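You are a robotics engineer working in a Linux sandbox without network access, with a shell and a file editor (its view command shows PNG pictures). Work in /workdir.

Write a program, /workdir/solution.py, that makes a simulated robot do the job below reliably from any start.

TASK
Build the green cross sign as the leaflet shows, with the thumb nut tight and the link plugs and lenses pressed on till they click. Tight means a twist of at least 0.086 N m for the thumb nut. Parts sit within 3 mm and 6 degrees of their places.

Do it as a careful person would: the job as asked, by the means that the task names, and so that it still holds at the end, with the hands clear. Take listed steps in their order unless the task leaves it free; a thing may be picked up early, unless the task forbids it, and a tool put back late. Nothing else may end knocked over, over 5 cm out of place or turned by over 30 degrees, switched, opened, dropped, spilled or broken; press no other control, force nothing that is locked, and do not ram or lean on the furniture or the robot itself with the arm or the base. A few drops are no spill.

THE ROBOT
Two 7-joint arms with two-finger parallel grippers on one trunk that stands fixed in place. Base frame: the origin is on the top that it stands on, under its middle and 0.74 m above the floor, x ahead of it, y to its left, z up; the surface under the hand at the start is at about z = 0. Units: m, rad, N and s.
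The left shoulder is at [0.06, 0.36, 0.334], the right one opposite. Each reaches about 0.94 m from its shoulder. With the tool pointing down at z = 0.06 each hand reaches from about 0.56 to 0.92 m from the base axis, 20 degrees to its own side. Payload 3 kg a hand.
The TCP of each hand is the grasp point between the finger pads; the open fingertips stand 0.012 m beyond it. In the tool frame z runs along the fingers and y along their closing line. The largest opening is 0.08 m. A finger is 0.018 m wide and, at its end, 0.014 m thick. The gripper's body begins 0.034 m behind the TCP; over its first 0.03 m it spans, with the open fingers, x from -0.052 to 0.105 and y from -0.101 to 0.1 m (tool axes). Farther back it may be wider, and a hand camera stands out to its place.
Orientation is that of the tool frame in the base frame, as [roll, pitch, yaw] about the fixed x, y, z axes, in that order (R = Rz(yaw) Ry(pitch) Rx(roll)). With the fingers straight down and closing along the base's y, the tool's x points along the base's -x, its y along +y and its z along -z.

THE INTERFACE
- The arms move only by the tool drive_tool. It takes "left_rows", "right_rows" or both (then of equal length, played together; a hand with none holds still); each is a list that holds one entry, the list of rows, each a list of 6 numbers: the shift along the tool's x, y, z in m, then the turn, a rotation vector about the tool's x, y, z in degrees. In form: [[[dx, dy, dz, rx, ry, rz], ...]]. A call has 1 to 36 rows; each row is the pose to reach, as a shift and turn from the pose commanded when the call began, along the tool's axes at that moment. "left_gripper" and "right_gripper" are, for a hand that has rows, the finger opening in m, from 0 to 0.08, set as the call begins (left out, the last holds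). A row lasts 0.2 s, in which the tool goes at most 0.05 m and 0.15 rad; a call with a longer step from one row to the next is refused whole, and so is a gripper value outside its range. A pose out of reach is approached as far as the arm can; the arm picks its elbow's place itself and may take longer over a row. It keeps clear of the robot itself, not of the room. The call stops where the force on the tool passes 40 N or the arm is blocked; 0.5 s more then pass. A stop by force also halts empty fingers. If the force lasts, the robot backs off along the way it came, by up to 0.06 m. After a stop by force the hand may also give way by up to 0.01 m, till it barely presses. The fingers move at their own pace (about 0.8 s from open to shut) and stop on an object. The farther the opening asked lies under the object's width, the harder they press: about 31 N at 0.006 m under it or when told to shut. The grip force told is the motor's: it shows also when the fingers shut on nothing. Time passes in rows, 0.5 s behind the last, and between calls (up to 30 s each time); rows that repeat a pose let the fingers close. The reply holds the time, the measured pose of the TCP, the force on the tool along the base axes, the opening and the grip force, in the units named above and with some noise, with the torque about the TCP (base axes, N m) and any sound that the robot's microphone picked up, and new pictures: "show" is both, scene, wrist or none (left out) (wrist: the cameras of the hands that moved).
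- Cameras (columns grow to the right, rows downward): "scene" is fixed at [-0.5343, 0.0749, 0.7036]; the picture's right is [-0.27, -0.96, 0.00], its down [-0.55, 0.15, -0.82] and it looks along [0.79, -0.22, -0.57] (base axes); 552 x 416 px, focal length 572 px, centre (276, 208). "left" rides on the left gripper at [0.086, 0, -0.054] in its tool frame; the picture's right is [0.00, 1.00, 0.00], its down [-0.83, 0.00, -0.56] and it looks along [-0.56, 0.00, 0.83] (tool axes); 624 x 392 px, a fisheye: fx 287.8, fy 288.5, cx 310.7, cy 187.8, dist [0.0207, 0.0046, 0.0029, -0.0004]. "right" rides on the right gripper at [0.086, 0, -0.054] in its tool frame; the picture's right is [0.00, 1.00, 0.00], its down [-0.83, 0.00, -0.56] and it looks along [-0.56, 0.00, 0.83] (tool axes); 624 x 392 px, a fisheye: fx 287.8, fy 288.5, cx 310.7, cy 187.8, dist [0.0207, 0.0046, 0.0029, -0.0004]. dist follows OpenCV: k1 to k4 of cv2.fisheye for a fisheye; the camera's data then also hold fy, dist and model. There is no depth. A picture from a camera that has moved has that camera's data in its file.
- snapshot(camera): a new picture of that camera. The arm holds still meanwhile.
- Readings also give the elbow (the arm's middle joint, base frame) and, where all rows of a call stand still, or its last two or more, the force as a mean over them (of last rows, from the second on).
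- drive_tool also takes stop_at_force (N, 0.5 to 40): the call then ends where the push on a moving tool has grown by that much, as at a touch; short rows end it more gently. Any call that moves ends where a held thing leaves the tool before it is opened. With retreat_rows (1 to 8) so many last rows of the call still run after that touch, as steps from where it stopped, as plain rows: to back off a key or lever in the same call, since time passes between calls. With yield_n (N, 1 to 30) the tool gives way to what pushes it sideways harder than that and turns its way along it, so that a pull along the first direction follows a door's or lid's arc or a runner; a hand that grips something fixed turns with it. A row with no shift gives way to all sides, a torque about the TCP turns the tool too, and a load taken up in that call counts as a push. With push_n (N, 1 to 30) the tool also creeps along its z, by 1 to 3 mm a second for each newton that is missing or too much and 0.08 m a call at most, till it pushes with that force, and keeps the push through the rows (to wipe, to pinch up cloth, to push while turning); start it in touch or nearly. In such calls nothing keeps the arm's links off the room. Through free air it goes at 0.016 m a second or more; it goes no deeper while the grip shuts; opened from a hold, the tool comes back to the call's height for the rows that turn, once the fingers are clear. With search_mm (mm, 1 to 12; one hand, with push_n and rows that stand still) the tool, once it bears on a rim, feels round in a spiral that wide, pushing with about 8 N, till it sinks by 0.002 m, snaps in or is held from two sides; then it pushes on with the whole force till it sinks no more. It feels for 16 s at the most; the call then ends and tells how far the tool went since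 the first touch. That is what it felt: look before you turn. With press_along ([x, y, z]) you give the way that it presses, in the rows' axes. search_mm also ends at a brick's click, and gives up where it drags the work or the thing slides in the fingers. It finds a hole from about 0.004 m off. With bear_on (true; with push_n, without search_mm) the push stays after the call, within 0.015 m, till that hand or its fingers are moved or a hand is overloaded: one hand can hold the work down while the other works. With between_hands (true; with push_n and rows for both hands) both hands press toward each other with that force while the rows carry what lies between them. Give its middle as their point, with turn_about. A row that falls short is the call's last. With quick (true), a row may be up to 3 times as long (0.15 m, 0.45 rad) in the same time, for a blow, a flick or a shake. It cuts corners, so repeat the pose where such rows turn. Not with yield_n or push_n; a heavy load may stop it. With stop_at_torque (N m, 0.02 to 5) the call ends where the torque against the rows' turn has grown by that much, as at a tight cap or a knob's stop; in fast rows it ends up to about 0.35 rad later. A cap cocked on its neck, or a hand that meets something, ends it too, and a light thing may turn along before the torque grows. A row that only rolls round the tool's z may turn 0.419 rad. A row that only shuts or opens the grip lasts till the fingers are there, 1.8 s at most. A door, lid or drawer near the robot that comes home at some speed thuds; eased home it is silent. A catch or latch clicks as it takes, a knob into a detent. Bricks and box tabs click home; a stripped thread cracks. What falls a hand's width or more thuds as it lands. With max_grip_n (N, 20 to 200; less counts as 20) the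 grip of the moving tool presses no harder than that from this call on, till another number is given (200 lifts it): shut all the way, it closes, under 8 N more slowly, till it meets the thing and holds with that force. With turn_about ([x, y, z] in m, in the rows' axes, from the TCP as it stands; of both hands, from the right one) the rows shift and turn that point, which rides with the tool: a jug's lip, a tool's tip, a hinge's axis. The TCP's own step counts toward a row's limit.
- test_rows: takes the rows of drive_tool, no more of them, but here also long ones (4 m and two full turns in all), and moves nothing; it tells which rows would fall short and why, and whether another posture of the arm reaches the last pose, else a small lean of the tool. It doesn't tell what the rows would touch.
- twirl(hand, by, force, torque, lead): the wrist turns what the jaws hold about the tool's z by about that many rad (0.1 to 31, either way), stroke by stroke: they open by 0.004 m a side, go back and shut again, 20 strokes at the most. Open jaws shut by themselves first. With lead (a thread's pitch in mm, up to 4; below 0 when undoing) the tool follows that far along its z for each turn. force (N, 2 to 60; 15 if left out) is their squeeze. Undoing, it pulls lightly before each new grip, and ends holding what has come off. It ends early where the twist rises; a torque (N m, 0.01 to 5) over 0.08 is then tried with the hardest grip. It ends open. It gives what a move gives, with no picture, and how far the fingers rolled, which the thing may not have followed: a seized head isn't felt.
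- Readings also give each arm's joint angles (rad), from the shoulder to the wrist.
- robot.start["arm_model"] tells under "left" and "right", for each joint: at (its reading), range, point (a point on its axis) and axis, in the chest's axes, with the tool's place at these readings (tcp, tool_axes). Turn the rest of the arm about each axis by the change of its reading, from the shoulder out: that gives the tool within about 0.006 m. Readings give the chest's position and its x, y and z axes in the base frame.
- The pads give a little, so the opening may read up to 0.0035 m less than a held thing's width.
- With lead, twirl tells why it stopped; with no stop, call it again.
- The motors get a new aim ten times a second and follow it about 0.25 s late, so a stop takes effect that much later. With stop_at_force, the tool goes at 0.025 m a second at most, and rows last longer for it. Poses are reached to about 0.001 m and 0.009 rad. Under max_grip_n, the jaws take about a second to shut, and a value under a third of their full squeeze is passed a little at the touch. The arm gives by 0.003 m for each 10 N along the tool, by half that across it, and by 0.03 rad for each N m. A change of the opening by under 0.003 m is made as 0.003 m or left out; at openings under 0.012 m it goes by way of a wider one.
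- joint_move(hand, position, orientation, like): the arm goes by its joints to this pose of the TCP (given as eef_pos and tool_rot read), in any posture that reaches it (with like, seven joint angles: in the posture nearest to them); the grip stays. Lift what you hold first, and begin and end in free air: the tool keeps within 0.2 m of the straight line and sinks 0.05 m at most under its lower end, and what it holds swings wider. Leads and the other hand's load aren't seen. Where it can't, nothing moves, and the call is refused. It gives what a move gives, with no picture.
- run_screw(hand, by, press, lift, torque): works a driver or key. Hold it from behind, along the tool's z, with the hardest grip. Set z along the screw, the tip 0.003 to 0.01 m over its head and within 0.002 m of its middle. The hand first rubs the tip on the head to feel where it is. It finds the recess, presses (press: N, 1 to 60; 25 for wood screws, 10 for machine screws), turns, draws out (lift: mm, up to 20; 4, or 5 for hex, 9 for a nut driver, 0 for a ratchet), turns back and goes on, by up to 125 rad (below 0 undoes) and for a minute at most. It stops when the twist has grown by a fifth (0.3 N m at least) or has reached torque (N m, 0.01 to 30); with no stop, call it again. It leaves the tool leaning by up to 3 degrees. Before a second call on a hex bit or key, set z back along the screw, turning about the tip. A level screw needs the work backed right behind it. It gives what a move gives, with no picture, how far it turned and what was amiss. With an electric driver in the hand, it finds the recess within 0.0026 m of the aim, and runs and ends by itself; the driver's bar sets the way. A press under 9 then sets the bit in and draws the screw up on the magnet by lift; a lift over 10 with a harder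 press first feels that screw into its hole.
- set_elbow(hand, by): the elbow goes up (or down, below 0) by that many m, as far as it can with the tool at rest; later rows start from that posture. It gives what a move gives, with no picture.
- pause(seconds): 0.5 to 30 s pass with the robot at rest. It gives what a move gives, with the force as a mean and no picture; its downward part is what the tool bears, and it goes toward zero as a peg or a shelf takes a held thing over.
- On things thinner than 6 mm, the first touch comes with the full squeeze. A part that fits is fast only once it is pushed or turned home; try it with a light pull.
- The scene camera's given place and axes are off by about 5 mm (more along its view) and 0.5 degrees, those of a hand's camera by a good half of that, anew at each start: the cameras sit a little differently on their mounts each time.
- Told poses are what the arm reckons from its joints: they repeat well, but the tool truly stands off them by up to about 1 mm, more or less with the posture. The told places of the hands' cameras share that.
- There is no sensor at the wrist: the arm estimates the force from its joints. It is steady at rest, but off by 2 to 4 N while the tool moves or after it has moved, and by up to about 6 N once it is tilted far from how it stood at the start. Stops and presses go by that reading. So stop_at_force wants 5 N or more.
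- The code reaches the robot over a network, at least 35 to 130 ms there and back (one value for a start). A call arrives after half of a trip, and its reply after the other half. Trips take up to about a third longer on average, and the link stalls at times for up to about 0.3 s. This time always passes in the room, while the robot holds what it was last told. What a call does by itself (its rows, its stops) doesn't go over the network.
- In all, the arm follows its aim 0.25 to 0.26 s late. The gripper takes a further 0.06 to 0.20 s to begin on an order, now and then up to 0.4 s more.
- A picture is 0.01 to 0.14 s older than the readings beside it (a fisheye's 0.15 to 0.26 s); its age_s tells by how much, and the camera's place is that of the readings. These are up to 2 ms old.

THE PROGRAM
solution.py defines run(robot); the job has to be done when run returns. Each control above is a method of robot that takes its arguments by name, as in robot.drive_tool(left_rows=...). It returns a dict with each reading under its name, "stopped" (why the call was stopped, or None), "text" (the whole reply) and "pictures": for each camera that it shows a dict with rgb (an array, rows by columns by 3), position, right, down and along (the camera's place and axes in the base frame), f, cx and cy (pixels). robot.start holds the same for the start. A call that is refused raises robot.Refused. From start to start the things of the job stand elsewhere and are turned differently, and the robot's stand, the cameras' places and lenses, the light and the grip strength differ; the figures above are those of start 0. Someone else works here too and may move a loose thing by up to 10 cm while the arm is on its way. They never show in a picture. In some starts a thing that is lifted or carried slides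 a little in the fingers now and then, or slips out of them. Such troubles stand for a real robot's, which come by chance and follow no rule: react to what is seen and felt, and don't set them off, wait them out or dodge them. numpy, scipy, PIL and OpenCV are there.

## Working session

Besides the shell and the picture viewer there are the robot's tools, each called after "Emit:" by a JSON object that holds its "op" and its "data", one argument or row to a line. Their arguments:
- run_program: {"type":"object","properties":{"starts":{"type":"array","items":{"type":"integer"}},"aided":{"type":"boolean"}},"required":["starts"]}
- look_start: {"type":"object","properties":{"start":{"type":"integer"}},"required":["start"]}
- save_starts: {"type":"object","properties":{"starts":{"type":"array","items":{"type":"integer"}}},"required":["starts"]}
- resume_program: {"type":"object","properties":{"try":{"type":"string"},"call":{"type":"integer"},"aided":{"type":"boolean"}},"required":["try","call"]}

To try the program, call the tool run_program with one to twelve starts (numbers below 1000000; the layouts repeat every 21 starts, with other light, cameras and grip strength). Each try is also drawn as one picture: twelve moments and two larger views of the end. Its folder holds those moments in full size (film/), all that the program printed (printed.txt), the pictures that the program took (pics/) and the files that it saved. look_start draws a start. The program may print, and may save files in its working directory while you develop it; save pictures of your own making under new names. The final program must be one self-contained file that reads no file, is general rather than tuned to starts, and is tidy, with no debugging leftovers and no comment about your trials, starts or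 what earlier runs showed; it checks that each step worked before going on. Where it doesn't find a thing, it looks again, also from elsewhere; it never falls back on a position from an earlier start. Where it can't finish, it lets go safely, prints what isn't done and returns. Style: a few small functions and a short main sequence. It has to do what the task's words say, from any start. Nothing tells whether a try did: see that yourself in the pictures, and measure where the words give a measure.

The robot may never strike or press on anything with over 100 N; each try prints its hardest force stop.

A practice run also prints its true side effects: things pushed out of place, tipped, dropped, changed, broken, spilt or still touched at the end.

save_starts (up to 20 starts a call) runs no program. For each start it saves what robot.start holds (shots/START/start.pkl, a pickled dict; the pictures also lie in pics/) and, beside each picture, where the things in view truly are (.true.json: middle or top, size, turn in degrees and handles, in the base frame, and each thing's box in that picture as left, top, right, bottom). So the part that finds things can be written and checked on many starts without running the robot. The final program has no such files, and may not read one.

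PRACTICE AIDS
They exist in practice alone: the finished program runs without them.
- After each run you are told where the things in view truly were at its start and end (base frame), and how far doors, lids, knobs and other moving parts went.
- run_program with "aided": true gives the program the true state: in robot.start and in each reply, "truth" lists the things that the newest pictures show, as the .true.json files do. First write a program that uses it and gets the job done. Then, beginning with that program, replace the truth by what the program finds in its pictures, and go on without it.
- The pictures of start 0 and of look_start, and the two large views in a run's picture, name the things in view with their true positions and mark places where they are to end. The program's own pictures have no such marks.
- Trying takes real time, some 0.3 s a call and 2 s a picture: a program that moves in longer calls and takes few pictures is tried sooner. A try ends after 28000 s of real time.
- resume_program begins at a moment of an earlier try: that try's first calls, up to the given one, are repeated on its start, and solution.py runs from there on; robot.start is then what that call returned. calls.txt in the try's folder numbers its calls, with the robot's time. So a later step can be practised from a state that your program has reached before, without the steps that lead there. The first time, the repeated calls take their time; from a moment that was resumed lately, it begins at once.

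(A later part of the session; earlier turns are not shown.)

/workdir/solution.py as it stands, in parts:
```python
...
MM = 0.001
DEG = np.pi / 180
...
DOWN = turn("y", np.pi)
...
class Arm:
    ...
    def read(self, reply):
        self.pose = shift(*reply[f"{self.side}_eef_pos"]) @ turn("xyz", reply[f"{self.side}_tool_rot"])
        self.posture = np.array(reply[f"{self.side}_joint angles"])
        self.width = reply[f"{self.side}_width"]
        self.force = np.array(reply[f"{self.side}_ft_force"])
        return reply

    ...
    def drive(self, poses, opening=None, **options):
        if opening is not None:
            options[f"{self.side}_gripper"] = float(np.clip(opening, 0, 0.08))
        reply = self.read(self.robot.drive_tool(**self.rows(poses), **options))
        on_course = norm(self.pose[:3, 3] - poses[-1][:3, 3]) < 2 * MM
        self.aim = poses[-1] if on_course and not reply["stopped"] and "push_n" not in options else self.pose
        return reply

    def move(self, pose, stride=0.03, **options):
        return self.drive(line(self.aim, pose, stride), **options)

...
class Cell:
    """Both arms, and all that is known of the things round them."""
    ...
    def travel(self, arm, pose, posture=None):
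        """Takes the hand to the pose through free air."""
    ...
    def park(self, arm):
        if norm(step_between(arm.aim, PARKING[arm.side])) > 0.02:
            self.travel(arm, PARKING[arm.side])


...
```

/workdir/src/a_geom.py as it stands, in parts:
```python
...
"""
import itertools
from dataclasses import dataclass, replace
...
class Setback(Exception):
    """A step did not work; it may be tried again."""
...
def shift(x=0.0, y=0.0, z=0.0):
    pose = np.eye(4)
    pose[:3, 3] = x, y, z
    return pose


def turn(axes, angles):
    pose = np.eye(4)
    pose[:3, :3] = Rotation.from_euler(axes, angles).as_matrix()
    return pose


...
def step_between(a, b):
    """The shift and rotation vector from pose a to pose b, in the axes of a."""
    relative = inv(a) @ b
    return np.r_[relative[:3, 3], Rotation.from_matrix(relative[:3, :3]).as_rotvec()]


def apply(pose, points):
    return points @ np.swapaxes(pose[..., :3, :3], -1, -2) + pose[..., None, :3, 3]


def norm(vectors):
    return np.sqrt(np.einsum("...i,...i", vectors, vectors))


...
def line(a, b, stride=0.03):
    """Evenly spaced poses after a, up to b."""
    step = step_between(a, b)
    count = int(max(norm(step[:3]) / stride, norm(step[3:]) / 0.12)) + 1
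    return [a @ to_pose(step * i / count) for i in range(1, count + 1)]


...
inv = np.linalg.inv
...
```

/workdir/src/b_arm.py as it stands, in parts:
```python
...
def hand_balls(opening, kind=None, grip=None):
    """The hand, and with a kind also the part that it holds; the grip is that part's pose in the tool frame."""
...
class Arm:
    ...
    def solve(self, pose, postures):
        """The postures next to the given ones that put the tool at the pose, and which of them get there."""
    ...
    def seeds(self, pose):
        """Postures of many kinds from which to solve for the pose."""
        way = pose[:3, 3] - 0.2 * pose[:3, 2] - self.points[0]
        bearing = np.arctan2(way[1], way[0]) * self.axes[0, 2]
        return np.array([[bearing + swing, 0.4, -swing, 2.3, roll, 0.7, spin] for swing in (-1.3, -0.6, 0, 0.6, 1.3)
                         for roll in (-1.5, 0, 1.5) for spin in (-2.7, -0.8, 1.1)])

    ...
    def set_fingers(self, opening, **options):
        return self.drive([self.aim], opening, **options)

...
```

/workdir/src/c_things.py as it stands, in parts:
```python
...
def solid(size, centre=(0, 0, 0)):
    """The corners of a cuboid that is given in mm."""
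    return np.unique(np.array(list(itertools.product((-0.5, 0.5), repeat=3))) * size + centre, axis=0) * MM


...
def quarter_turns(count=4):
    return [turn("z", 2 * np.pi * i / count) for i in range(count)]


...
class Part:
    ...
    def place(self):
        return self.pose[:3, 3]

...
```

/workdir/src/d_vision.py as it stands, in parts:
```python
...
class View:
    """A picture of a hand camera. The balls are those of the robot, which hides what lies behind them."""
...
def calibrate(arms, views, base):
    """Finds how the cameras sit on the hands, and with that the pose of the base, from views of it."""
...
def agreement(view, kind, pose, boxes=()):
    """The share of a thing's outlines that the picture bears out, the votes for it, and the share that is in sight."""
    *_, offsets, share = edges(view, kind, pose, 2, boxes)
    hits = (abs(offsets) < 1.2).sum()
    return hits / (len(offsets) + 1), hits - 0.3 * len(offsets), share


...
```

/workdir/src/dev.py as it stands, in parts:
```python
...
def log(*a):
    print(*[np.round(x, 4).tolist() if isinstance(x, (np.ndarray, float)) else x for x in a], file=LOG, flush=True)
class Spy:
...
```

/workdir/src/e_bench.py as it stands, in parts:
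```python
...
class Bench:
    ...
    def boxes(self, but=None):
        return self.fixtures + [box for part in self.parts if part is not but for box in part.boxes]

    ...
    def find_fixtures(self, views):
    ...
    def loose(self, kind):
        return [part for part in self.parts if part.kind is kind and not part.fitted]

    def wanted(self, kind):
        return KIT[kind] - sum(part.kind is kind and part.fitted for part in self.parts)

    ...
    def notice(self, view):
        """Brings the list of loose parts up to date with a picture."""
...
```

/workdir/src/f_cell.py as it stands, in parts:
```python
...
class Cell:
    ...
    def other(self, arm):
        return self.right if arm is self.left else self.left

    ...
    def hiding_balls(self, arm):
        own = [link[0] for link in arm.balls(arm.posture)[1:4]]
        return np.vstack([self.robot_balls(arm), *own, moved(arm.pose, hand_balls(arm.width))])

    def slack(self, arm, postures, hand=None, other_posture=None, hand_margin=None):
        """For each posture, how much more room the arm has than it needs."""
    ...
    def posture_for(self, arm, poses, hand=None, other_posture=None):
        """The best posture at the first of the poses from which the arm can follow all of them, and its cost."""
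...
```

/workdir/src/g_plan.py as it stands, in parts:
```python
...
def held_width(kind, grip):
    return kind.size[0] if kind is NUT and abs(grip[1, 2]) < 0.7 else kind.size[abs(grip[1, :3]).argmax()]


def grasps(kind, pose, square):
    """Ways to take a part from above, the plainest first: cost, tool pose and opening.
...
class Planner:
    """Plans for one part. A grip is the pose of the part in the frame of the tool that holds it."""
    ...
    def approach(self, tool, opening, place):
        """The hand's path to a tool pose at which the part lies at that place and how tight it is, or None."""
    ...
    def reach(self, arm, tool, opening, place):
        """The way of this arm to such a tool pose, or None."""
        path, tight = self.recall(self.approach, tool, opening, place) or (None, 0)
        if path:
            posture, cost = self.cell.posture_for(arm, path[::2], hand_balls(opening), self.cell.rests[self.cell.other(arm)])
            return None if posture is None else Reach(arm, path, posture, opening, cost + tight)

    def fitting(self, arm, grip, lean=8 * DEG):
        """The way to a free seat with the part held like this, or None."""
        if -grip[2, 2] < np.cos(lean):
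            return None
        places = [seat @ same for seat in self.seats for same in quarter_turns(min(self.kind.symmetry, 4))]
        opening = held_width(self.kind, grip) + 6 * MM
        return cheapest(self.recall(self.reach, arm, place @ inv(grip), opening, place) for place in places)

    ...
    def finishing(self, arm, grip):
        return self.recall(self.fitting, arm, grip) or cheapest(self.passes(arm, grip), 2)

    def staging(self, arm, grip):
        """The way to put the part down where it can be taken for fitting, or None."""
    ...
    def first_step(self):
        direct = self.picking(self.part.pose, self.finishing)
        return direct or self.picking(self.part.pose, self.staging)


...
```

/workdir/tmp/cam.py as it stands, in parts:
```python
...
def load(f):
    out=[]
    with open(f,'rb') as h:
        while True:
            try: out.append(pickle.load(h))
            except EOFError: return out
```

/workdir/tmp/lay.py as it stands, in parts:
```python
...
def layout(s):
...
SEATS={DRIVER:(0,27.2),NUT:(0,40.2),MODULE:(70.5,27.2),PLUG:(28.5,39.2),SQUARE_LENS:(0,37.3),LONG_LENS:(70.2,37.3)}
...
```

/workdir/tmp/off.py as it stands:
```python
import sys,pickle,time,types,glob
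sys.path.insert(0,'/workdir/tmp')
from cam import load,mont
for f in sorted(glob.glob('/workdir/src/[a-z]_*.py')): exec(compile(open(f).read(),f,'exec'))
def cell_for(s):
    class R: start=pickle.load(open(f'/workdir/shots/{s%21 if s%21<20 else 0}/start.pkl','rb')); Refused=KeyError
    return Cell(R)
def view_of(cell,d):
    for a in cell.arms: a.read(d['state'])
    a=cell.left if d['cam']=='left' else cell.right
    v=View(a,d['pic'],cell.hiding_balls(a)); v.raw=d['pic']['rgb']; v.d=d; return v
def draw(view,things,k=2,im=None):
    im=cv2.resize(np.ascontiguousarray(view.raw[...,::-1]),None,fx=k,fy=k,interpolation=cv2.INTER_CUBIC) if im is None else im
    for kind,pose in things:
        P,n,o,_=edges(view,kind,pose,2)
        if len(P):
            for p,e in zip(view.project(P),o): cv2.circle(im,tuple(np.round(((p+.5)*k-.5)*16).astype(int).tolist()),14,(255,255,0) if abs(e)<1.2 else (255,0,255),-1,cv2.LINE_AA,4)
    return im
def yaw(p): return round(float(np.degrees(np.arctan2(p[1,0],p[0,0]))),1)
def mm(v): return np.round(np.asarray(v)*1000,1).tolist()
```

View /workdir/tmp/a.png

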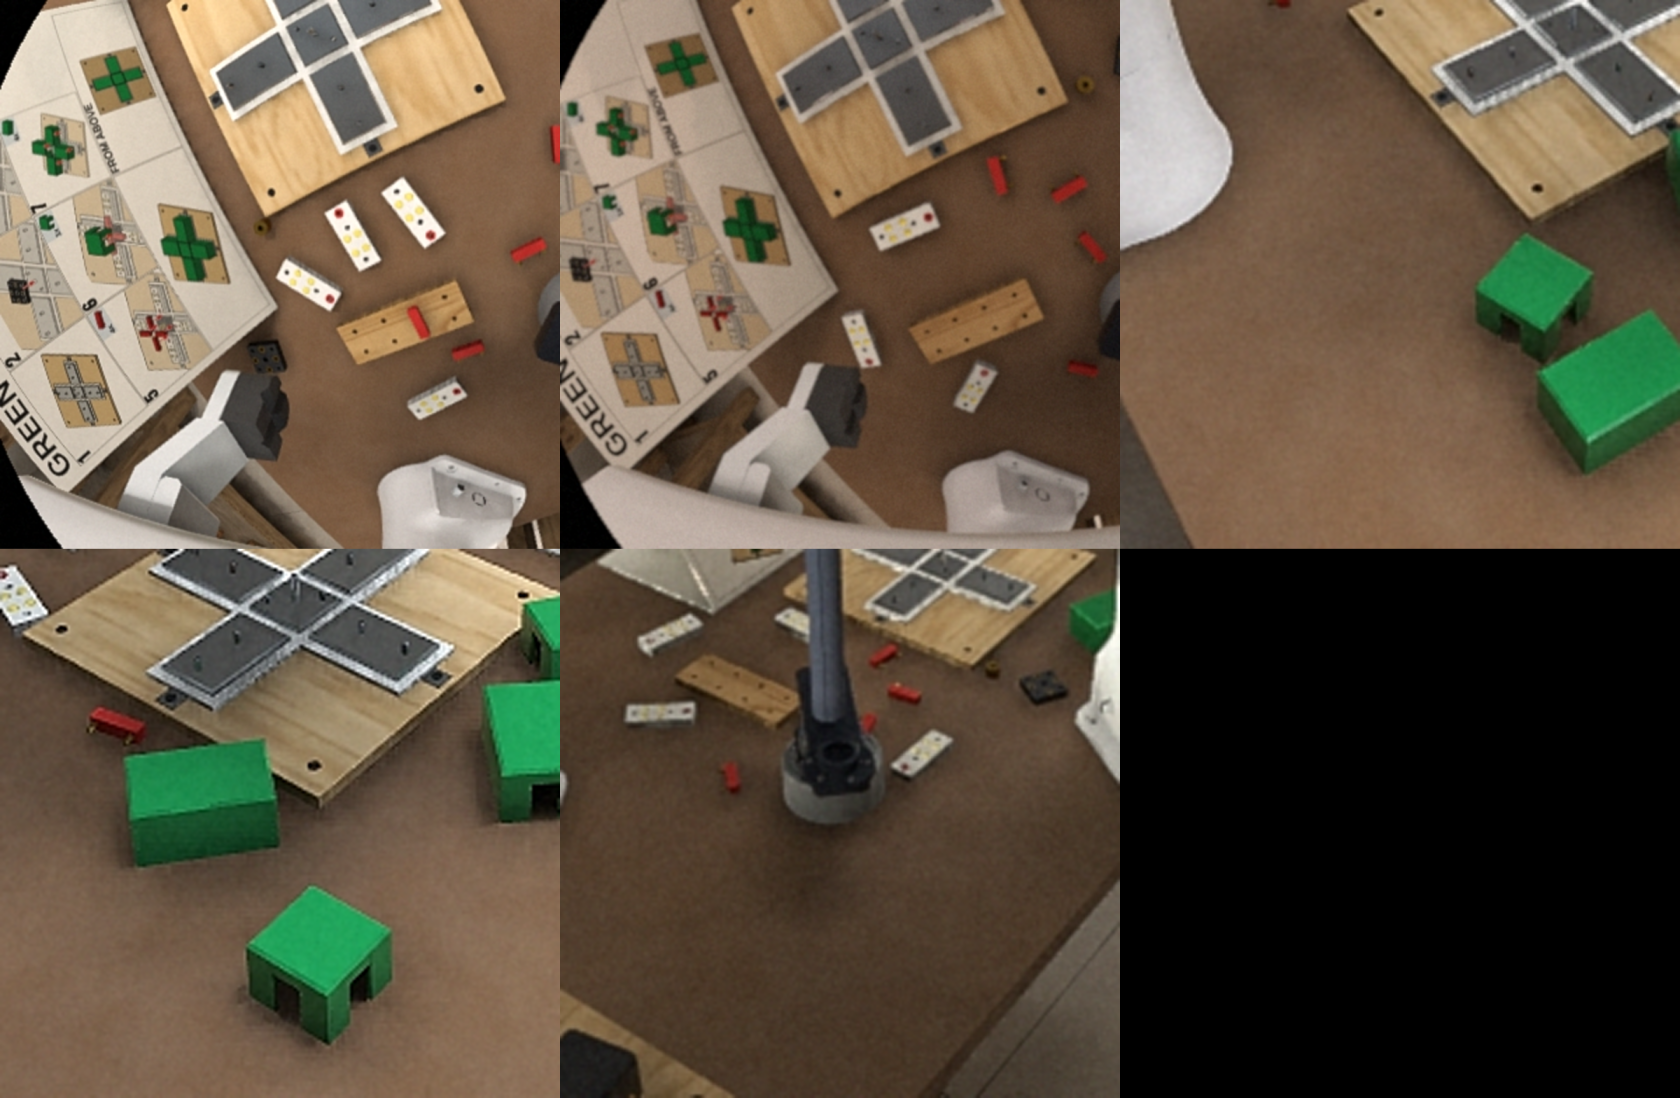

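```bash
cd /workdir && cat > tmp/t.py <<'E'
from lay import *
from collections import Counter
for s,kind,xy in ((1,PLUG,(.087,-.04)),(16,PLUG,(.086,-.043)),(6,NUT,(.07,.029))):
    c=layout(s); b=c.bench
    p=min(b.loose(kind),key=lambda p:norm(p.place[:2]-xy))
    seats=[b.base@q@shift(SEATS[kind][0]*MM,0,(SEATS[kind][1]-6)*MM) for q in quarter_turns()[:KIT[kind]]]
    P=Planner(c,p,seats); C=Counter(); print(s,np.round(p.pose,2)[:3].tolist())
    shown=0
    for cost,tool,op in grasps(kind,p.pose,False):
        a=P.approach(tool,op,p.pose)
        if not a: C['hand']+=1; continue
        ok=[]
        for arm in c.arms:
            r=P.reach(arm,tool,op,p.pose)
            q,re=arm.solve(tool,arm.seeds(tool))
            sl=c.slack(arm,q[re],hand_balls(op),c.rests[c.other(arm)]) if re.any() else [-9]
            lim=np.minimum(q-arm.limits[:,0],arm.limits[:,1]-q).min(1)[re]
            C[arm.side,bool(r)]+=1
            ok.append((bool(r),int(re.sum()),round(max(sl),3),round(max(lim,default=-1),2)))
        if shown<14: print(round(cost,1),np.round(tool[:3,2],2),np.round(tool[:3,0],2),ok); shown+=1
    print(C)
E
OMP_NUM_THREADS=1 python3 tmp/t.py
```

```text
1 [[0.67, -0.0, 0.74, 0.09], [0.74, 0.0, -0.67, -0.04], [0.0, 1.0, 0.0, 0.01]]
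Counter({'hand': 2760})
16 [[0.88, 0.0, -0.47, 0.09], [-0.47, 0.0, -0.88, -0.04], [0.0, 1.0, 0.0, 0.01]]
5.4 [-0.67  0.07 -0.74] [-0.74  0.08  0.67] [(True, 32, np.float64(0.002), np.float64(0.7)), (True, 30, np.float64(0.002), np.float64(0.39))]
6.4 [-0.67  0.07 -0.74] [-0.74  0.08  0.67] [(True, 32, np.float64(0.002), np.float64(0.7)), (True, 30, np.float64(0.002), np.float64(0.39))]
Counter({'hand': 2758, ('left', True): 2, ('right', True): 2})
6 [[-0.78, -0.63, 0.0, 0.07], [0.63, -0.78, 0.0, 0.03], [0.0, 0.0, 1.0, 0.01]]
Counter({'hand': 6000})
```

```bash
cd /workdir && cat > tmp/t.py <<'E'
from lay import *
im=np.full((900,1100,3),255,np.uint8)
P=lambda p:(int((0.45-p[1])*900),int((0.9-p[0])*900))
def rect(pose,size,col):
    pts=[P(q) for q in apply(pose,solid(np.array(size)/MM))]
    cv2.polylines(im,[cv2.convexHull(np.array(pts))],True,col,1)
for s in range(20):
    c=layout(s)
    if s in (0,18):
        for f in c.bench.fixtures: rect(*f,(128,128,128) if s==0 else (220,200,200))
    for p in c.bench.parts: rect(p.pose,p.kind.size,{PLUG:(0,0,255),LONG_LENS:(0,160,0),SQUARE_LENS:(0,160,0),NUT:(0,160,200),MODULE:(200,100,0)}.get(p.kind,(0,0,0)))
for b in c.trunk:
    if b[2]<.12: cv2.circle(im,P(b),int(b[3]*900),(0,0,0),1)
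for x in np.arange(0,.9,.1):
    for y in np.arange(-.7,.41,.1): cv2.circle(im,P((x,y)),2,(0,0,0),-1)
cv2.imwrite('tmp/a.png',im)
c=layout(0)
for v in [(.27,.1,.33,h,15) for h in (-170,-150,-120,-90,-60,150,120,90)]+[(.33,-.2,.15,h,0) for h in range(-180,180,30)]:
    print(v,c.posture_for(c.left,[shift(*v[:3])@turn('z',v[3]*DEG)@turn('y',v[4]*DEG)@DOWN])[1])
E
OMP_NUM_THREADS=1 python3 tmp/t.py
```

```text
(0.27, 0.1, 0.33, -170, 15) inf
(0.27, 0.1, 0.33, -150, 15) inf
(0.27, 0.1, 0.33, -120, 15) inf
(0.27, 0.1, 0.33, -90, 15) 0.8687179359077242
(0.27, 0.1, 0.33, -60, 15) 0.03788353837498698
(0.27, 0.1, 0.33, 150, 15) inf
(0.27, 0.1, 0.33, 120, 15) inf
(0.27, 0.1, 0.33, 90, 15) inf
(0.33, -0.2, 0.15, -180, 0) 0.07662332581062962
(0.33, -0.2, 0.15, -150, 0) 0.02272571055923279
(0.33, -0.2, 0.15, -120, 0) 0.0373727240878184
(0.33, -0.2, 0.15, -90, 0) 0.06948093212362605
(0.33, -0.2, 0.15, -60, 0) 0.052787465081184586
(0.33, -0.2, 0.15, -30, 0) 0.0009436844198102586
(0.33, -0.2, 0.15, 0, 0) 0.06592804032538384
(0.33, -0.2, 0.15, 30, 0) 0.03403107586292417
(0.33, -0.2, 0.15, 60, 0) 0.6243842995272465
(0.33, -0.2, 0.15, 90, 0) 0.28617216848047367
(0.33, -0.2, 0.15, 120, 0) 0.0375993403907551
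(0.33, -0.2, 0.15, 150, 0) 0.01599302760723289
```

View /workdir/tmp/a.png

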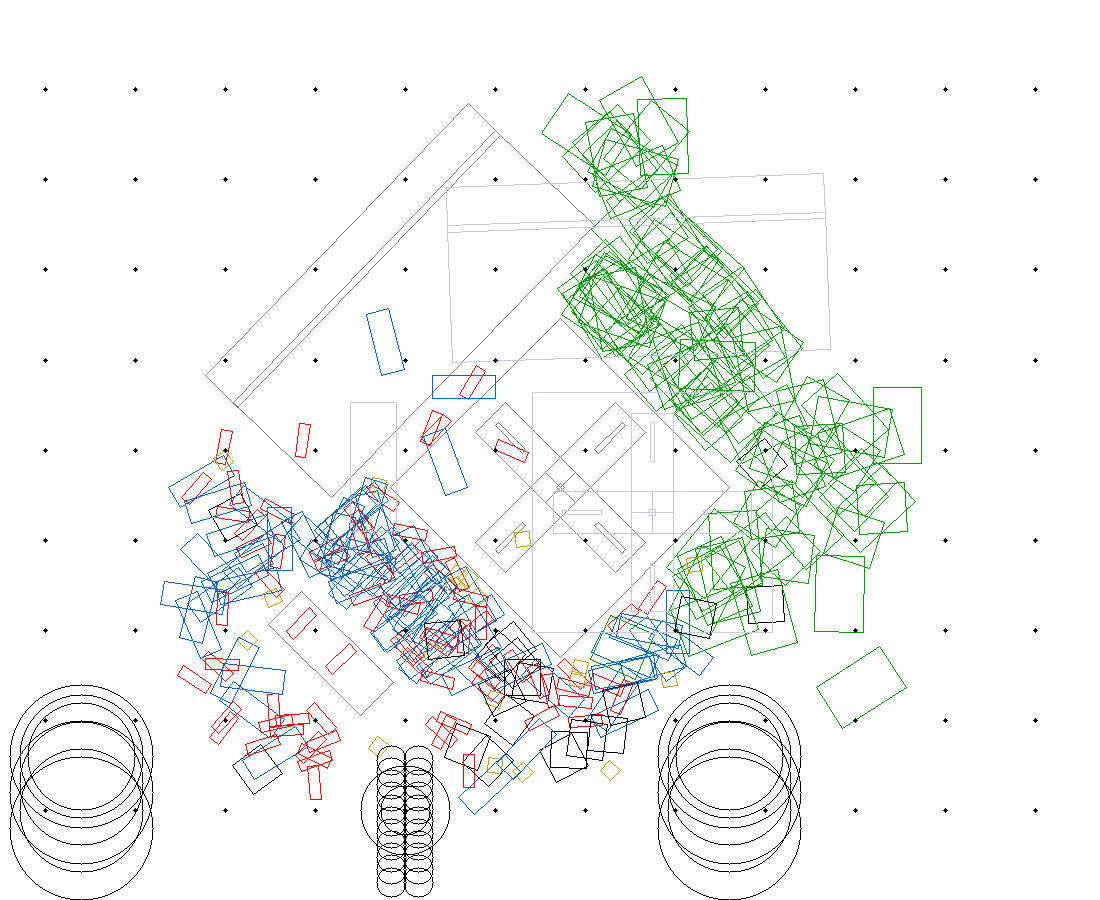

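```bash
cd /workdir && cat > src/h_skills.py <<'E'


# ---------------------------------------------------------------- looking about

OUTLOOKS = {"left": [(0.5, 0.2, -30), (0.25, 0.13, -75)],
            "right": [(0.66, -0.3, 0), (0.42, -0.52, -15), (0.28, -0.56, -130), (0.2, -0.06, 110), (0.42, -0.15, 35)]}


def look(cell, arm):
    arm.drive([arm.aim])
    return View(arm, cell.robot.snapshot(camera=arm.side)["pictures"][arm.side], cell.hiding_balls(arm))


def look_from(cell, arm, poses):
    """The views from those of the poses that the hand gets to."""
    cell.park(cell.other(arm))
    for pose in poses:
        with suppress(Setback):
            cell.travel(arm, pose)
            yield look(cell, arm)


def overview(cell, height=0.33, swivel=0):
    for arm in cell.arms:
        yield from look_from(cell, arm, [shift(x, y, height) @ turn("yz", [15 * DEG, (heading + swivel) * DEG]) @ DOWN
                                         for x, y, heading in OUTLOOKS[arm.side]])


def survey(cell):
    """Finds the base and what stands round it, how the cameras sit on the hands, and the loose parts."""
    bench = cell.bench
    for arm in cell.arms:
        arm.move(shift(z=max(0, 0.36 - arm.pose[2, 3])) @ arm.pose)
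    views = list(overview(cell))
    bench.find_fixtures(views)
    above = shift(*bench.base[:2, 3], 0.15)
    for arm, headings in (cell.right, (120, -50)), (cell.left, (-150, 20)):
        views += look_from(cell, arm, [above @ turn("z", heading * DEG) @ shift(0.025) @ DOWN for heading in headings])
    bench.base = calibrate(cell.arms, views, bench.base)
    bench.find_fixtures(views)
    for view in views:
        bench.notice(view)


# ---------------------------------------------------------------- handling

def go_to_start(cell, way):
    cell.park(cell.other(way.arm))
    if way.arm.part is None:
        way.arm.set_fingers(way.opening)
    cell.travel(way.arm, way.path[0], way.posture)


def lower(arm, pose, stride=2 * MM):
    """Goes gently toward the pose, and tells how far the hand stays short of it."""
    poses = line(arm.aim, pose, stride)
    for first in range(0, len(poses), 36):
        if arm.drive(poses[first:first + 36], stop_at_force=7)["stopped"]:
            break
    return norm(arm.pose[:3, 3] - pose[:3, 3])


def like(pose, model, kind):
    """Of the poses in which the part looks the same, the one next to the model."""
    return min((pose @ same for same in quarter_turns(kind.symmetry)), key=lambda twin: norm(step_between(model, twin)[3:]))


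def near(a, b, distance, angle):
    step = step_between(a, b)
    return norm(step[:3]) < distance and norm(step[3:]) < angle


def find_again(cell, arm, part):
    """The part as a new picture shows it."""
    cell.bench.notice(look(cell, arm))
    for seen in cell.bench.loose(part.kind):
        seen.pose = like(seen.pose, part.pose, part.kind)
        if near(seen.pose, part.pose, 8 * MM, 15 * DEG):
            return seen
    raise Setback(f"the {part.kind.name} does not lie as it seemed to")


def shut_on(arm, part):
    grip = inv(arm.pose) @ part.pose
    grip[1, 3] = 0
    arm.set_fingers(0)
    if abs(arm.width + MM - held_width(part.kind, grip)) > 4 * MM:
        raise Setback(f"the fingers did not shut on the {part.kind.name}")
    arm.part, arm.grip = part, grip


def check_grip(arm, view):
    """Sees how the part now sits between the fingers."""
    kind = arm.part.kind
    pose = fit([view], kind, arm.pose @ arm.grip, (3, 0.5, 2, 0.5, 5, 0.5), axes=arm.pose[:3, :3], reaches=(12, 6, 3, 2))
    note("grip", kind.name, step_between(arm.pose, pose @ inv(arm.grip)), agreement(view, kind, pose))
    if arm.width < held_width(kind, arm.grip) - 5 * MM:
        raise Setback(f"the {kind.name} slipped out of the fingers")
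    arm.grip = inv(arm.pose) @ pose


def let_go(cell, arm, opening):
    arm.set_fingers(opening)
    arm.part.pose = arm.pose @ arm.grip
    cell.bench.parts.append(arm.part)
    arm.part = None


def leave(way):
    for pose in way.path[-2::-1]:
        way.arm.move(pose, 0.015)


def pick_up(cell, planner, way):
    arm, grip = way.arm, inv(way.path[-1]) @ planner.part.pose
    go_to_start(cell, way)
    part = find_again(cell, arm, planner.part)
    note("seen", part.kind.name, step_between(planner.part.pose, part.pose), part.match)
    way = Planner(cell, part, planner.seats).reach(arm, part.pose @ inv(grip), way.opening, part.pose)
    if not way:
        raise Setback(f"there is less room round the {part.kind.name} than it seemed")
    arm.move(way.path[1], 0.015)
    if lower(arm, way.path[2], 4 * MM) > 2 * MM:
        raise Setback(f"the fingers met something on their way to the {part.kind.name}")
    shut_on(arm, part)
    cell.bench.parts.remove(part)
    leave(way)
    look(cell, arm)
    return arm


def put_down(cell, way):
    go_to_start(cell, way)
    way.arm.move(way.path[1], 0.015)
    lower(way.arm, way.path[2])
    let_go(cell, way.arm, way.opening)
    leave(way)


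def hand_over(cell, passing):
    giver, taker = passing.giver.arm, passing.taker.arm
    part, grip = giver.part, inv(passing.taker.path[-1]) @ passing.giver.path[0] @ giver.grip
    go_to_start(cell, passing.giver)
    check_grip(giver, look(cell, giver))
    taker.set_fingers(passing.taker.opening)
    cell.travel(taker, passing.taker.path[0], passing.taker.posture)
    part.pose = fit([look(cell, taker)], part.kind, giver.pose @ giver.grip, (1, 1, 1, 1, 1, 1))
    note("passed", step_between(giver.pose @ giver.grip, part.pose))
    taker.move(part.pose @ inv(grip) @ shift(z=-0.025), 0.015)
    lower(taker, part.pose @ inv(grip), 4 * MM)
    shut_on(taker, part)
    giver.set_fingers(giver.width + 0.01)
    giver.part = None
    giver.move(giver.aim @ shift(z=-0.06), 0.015)
    return taker


def insert(cell, way):
    arm, kind, bench = way.arm, way.arm.part.kind, cell.bench
    seat = way.path[-1] @ arm.grip
    go_to_start(cell, way)
    lower(arm, shift(z=4 * MM + ENTRY[kind]) @ way.path[-1], 5 * MM)
    view = look(cell, arm)
    check_grip(arm, view)
    hiding = [part.boxes[0] for part in bench.parts] + [(arm.pose @ arm.grip, kind.size + 4 * MM)]
    base = fit([view], BOARD, bench.base, (1, 1, 0.01, 0.01, 0.01, 0.3), hiding)
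    note("base", step_between(bench.base, base), agreement(view, BOARD, base, hiding))
    home = base @ inv(bench.base) @ seat @ inv(arm.grip)
    arm.move(shift(z=3 * MM + ENTRY[kind]) @ home)
    short = lower(arm, home, 1.5 * MM)
    note("short", short)
    look(cell, arm)
    if kind is NUT:
        for _ in range(4):
            reply = arm.read(cell.robot.twirl(hand=arm.side, by=25, force=15, torque=0.13, lead=1))
            arm.aim = arm.pose
            look(cell, arm)
            if "twist" in reply["text"]:
                break
    elif short > 3 * MM:
        arm.drive([arm.aim] * 3, push_n=12, search_mm=3)
        note("searched", step_between(home, arm.pose))
    if kind in (PLUG, SQUARE_LENS, LONG_LENS):
        arm.drive([arm.aim] * 10, push_n=30)
        note("pushed", step_between(home, arm.pose))
    part = arm.part
    let_go(cell, arm, way.opening)
    part.pose, part.fitted = seat, True
    leave(way)
    view = look(cell, arm)
    seen = fit([view], kind, seat, (3, 3, 3, 3, 3, 3), bench.boxes(part))
    note("seated", step_between(seat, seen), agreement(view, kind, seen, bench.boxes(part)))


# ---------------------------------------------------------------- the job

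SEATS = {DRIVER: (0, 21.2), NUT: (0, 34.2), MODULE: (70.5, 21.2), PLUG: (28.5, 33.2), SQUARE_LENS: (0, 31.3), LONG_LENS: (70.2, 31.3)}
ENTRY = {DRIVER: 23 * MM, NUT: 11 * MM, MODULE: 9 * MM, PLUG: 7 * MM, SQUARE_LENS: 31 * MM, LONG_LENS: 42 * MM}


def free_seats(bench, kind):
    seats = [bench.base @ quarter @ shift(SEATS[kind][0] * MM, 0, SEATS[kind][1] * MM) for quarter in quarter_turns()[:KIT[kind]]]
    taken = [part.place for part in bench.parts if part.fitted and part.kind is kind]
    return [seat for seat in seats if all(norm(seat[:3, 3] - place) > 0.01 for place in taken)]


def fit_one(cell, kind):
    """Takes a part of this kind to its seat, or at least to a place from which it can get there."""
    seats = free_seats(cell.bench, kind)
    for part in sorted(cell.bench.loose(kind), key=lambda part: norm(part.place - cell.bench.base[:3, 3])):
        if way := (planner := Planner(cell, part, seats)).first_step():
            break
    else:
        raise Setback(f"no {kind.name} is within reach")
    arm = pick_up(cell, planner, way)
    while arm.part:
        planner = Planner(cell, arm.part, seats)
        if way := planner.fitting(arm, arm.grip):
            insert(cell, way)
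        elif passing := planner.finishing(arm, arm.grip):
            arm = hand_over(cell, passing)
        elif way := planner.staging(arm, arm.grip):
            put_down(cell, way)
        else:
            raise Setback(f"there is no way on with the {kind.name}")


def build(cell):
    survey(cell)
    for kind in KIT:
        for _ in range(2 * KIT[kind] + 3):
            if cell.bench.wanted(kind):
                try:
                    fit_one(cell, kind)
                except Setback as setback:
                    note("SETBACK", setback)
                    if any(arm.part for arm in cell.arms):
                        return
                    for arm in cell.arms:
                        if arm.pose[2, 3] < 0.06:
                            arm.set_fingers(arm.width + 0.008)
                            arm.move(shift(z=0.05) @ arm.pose)


def run(robot):
    build(Cell(robot))
E
sed -i 's/^import itertools$/import itertools\nfrom contextlib import suppress/' src/a_geom.py
cat >> src/dev.py <<'E'
def note(*a):
    def f(x):
        if isinstance(x, np.ndarray) and x.shape == (6,): return np.round(x / [MM, MM, MM, DEG, DEG, DEG], 1).tolist()
        if isinstance(x, tuple): return [round(float(v), 2) for v in x]
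        return x
    log('>>', *[f(x) for x in a])
_run = run
def run(robot):
    try: _run(Spy(robot))
    except Exception:
        import traceback; log(traceback.format_exc()); raise
E
cat > mk.sh <<'E'
cat src/[a-z]_*.py src/dev.py > solution.py && python3 -c "import solution" && wc -l solution.py
E
sh mk.sh; python3 - <<'E'
import pickle
f=open('/workdir/runs/011_start1/pics.pkl','rb'); d=pickle.load(f); print(d['truth'][:2]); print(d['state'].keys())
E
sed -n 1,6p runs/011_start1/log.txt | cut -c1-600
```

```text
1218 solution.py
[{'name': 'driver block', 'centre': [0.325, 0.191, 0.006], 'size': [0.04, 0.04, 0.012], 'yaw': 29.0, 'tilt': 0, 'foot_top_z': [0.0, 0.012]}, {'name': 'light module', 'centre': [0.212, -0.037, 0.006], 'size': [0.07, 0.026, 0.012], 'yaw': -33.0, 'tilt': 0, 'foot_top_z': [0.0, 0.012]}]
dict_keys(['stopped', 'clock', 'left_eef_pos', 'left_tool_rot', 'left_ft_force', 'left_moment', 'left_width', 'left_grasp_force', 'left_joint angles', 'left_elbow', 'right_eef_pos', 'right_tool_rot', 'right_ft_force', 'right_moment', 'right_width', 'right_grasp_force', 'right_joint angles', 'right_elbow', 'chest position', 'chest axes', 'arm_model', "left joints allow a turn about the tool's z of", "right joints allow a turn about the tool's z of", 'left_mean force', 'right_mean force', 'taken'])
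# 1 1.4 drive_tool {'left_rows': [0.0, 0.0, -0.0923, 0.0, 0.0, 0.0, 4]} -> [0.5195, 0.0433, 0.3598] F [1.0, 1.2, 0.0] M [0.06, 0.04, -0.24] w 0.08 0.1 q [0.527, 0.01, 0.077, 1.983, -0.002, 1.147, 0.606] None 
# 2 2.8 drive_tool {'right_rows': [-0.0002, -0.0, -0.1004, -0.0, -0.0, -0.0, 4]} -> [0.5626, -0.4038, 0.3602] F [0.8, 0.2, 0.7] M [0.16, 0.04, -0.12] w 0.08 0.0 q [-0.086, -0.15, -0.002, 2.169, 0.0, 1.121, -0.086] None 
# 3 5.2 joint_move {'hand': 'left', 'position': [0.45, 0.37, 0.58], 'orientation': [3.142, 0.0, 3.142], 'like': [-0.034, -0.463, 0.006, 1.899, 0.002, 1.706, -0.028]} -> [0.4502, 0.3702, 0.5802] F [1.7, 0.1, 0.4] M [0.1, 0.19, -0.34] w 0.08 0.1 q [-0.028, -0.461, 0.002, 1.897, 0.0, 1.707, -0.028] None 
# 4 7.8 joint_move {'hand': 'right', 'position': [0.66, -0.3, 0.33], 'orientation': [3.142, -0.262, 3.142], 'like': [0.102, 0.336, -0.012, 1.581, 0.027, 1.486, 0.084]} -> [0.6595, -0.301, 0.3308] F [2.1, 0.2, 1.0] M [0.2, 0.43, -0.21] w 0.08 0.1 q [0.094, 0.332, -0.003, 1.585, 0.023, 1.484, 0.087] None 
cpu 0.0966
# 5 9.3 drive_tool {'right_rows': [-0.0, 0.0, 0.0, 0.0, 0.0, 0.0, 1]} -> [0.6604, -0.2998, 0.3303] F [1.4, -0.2, 0.3] M [0.14, 0.08, -0.03] w 0.08 0.0 q [0.094, 0.335, -0.003, 1.58, 0.023, 1.485, 0.089] None 
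```

Emit:
{"op": "run_program", "data": {
  "starts": [0],
  "aided": true
}}

```text
start 0: the program ran to its end; ended at 891 s after 496 calls; force stops 0; side effects: none; picture: runs/012_start0/film.png
truly, at the start (base frame, m): driver block middle [0.141, -0.142, 0.006], turned 80.0 degrees; light module middle [0.107, -0.244, 0.006], turned -65.0 degrees; light module middle [0.295, 0.095, 0.006], turned 48.0 degrees; light module middle [0.207, 0.0, 0.006], turned 128.0 degrees; light module middle [0.155, 0.189, 0.006], turned 154.0 degrees; thumb nut middle [0.049, -0.1, 0.007], turned 84.0 degrees; square lens middle [0.329, -0.402, 0.021], turned -121.0 degrees; link plug middle [0.258, -0.042, 0.006], turned -135.0 degrees; long lens middle [0.434, -0.349, 0.021], turned 48.0 degrees; link plug middle [0.193, -0.062, 0.006], turned -3.0 degrees; long lens middle [0.573, -0.344, 0.021], turned 46.0 degrees; link plug middle [0.314, 0.17, 0.006], turned 136.0 degrees; long lens middle [0.552, -0.22, 0.021], turned 31.0 degrees; link plug middle [0.282, 0.005, 0.006], turned -51.0 degrees; long lens middle [0.726, -0.233, 0.021], turned -141.0 degrees; sign leaflet middle [0.565, 0.005, 0.133], turned -44.0 degrees
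truly, at the end (base frame, m): light module middle [0.107, -0.244, 0.006], turned -65.0 degrees; light module middle [0.295, 0.095, 0.006], turned 48.0 degrees; light module middle [0.207, 0.0, 0.006], turned 128.0 degrees; light module middle [0.155, 0.189, 0.006], turned 154.0 degrees; square lens middle [0.358, -0.173, 0.038], turned 45.0 degrees; link plug middle [0.361, -0.288, 0.018], turned -45.0 degrees; long lens middle [0.408, -0.123, 0.038], turned 45.0 degrees; link plug middle [0.193, -0.062, 0.006], turned -3.0 degrees; long lens middle [0.308, -0.222, 0.038], turned -135.0 degrees; link plug middle [0.314, 0.17, 0.006], turned 136.0 degrees; long lens middle [0.308, -0.123, 0.038], turned 135.0 degrees; link plug middle [0.282, 0.005, 0.006], turned -51.0 degrees; long lens middle [0.408, -0.222, 0.038], turned -45.0 degrees; side panel middle [0.61, -0.418, 0.046], turned -135.0 degrees; sign leaflet middle [0.565, 0.005, 0.133], turned -44.0 degrees; side panel middle [0.638, -0.446, 0.046], turned 45.0 degrees
```

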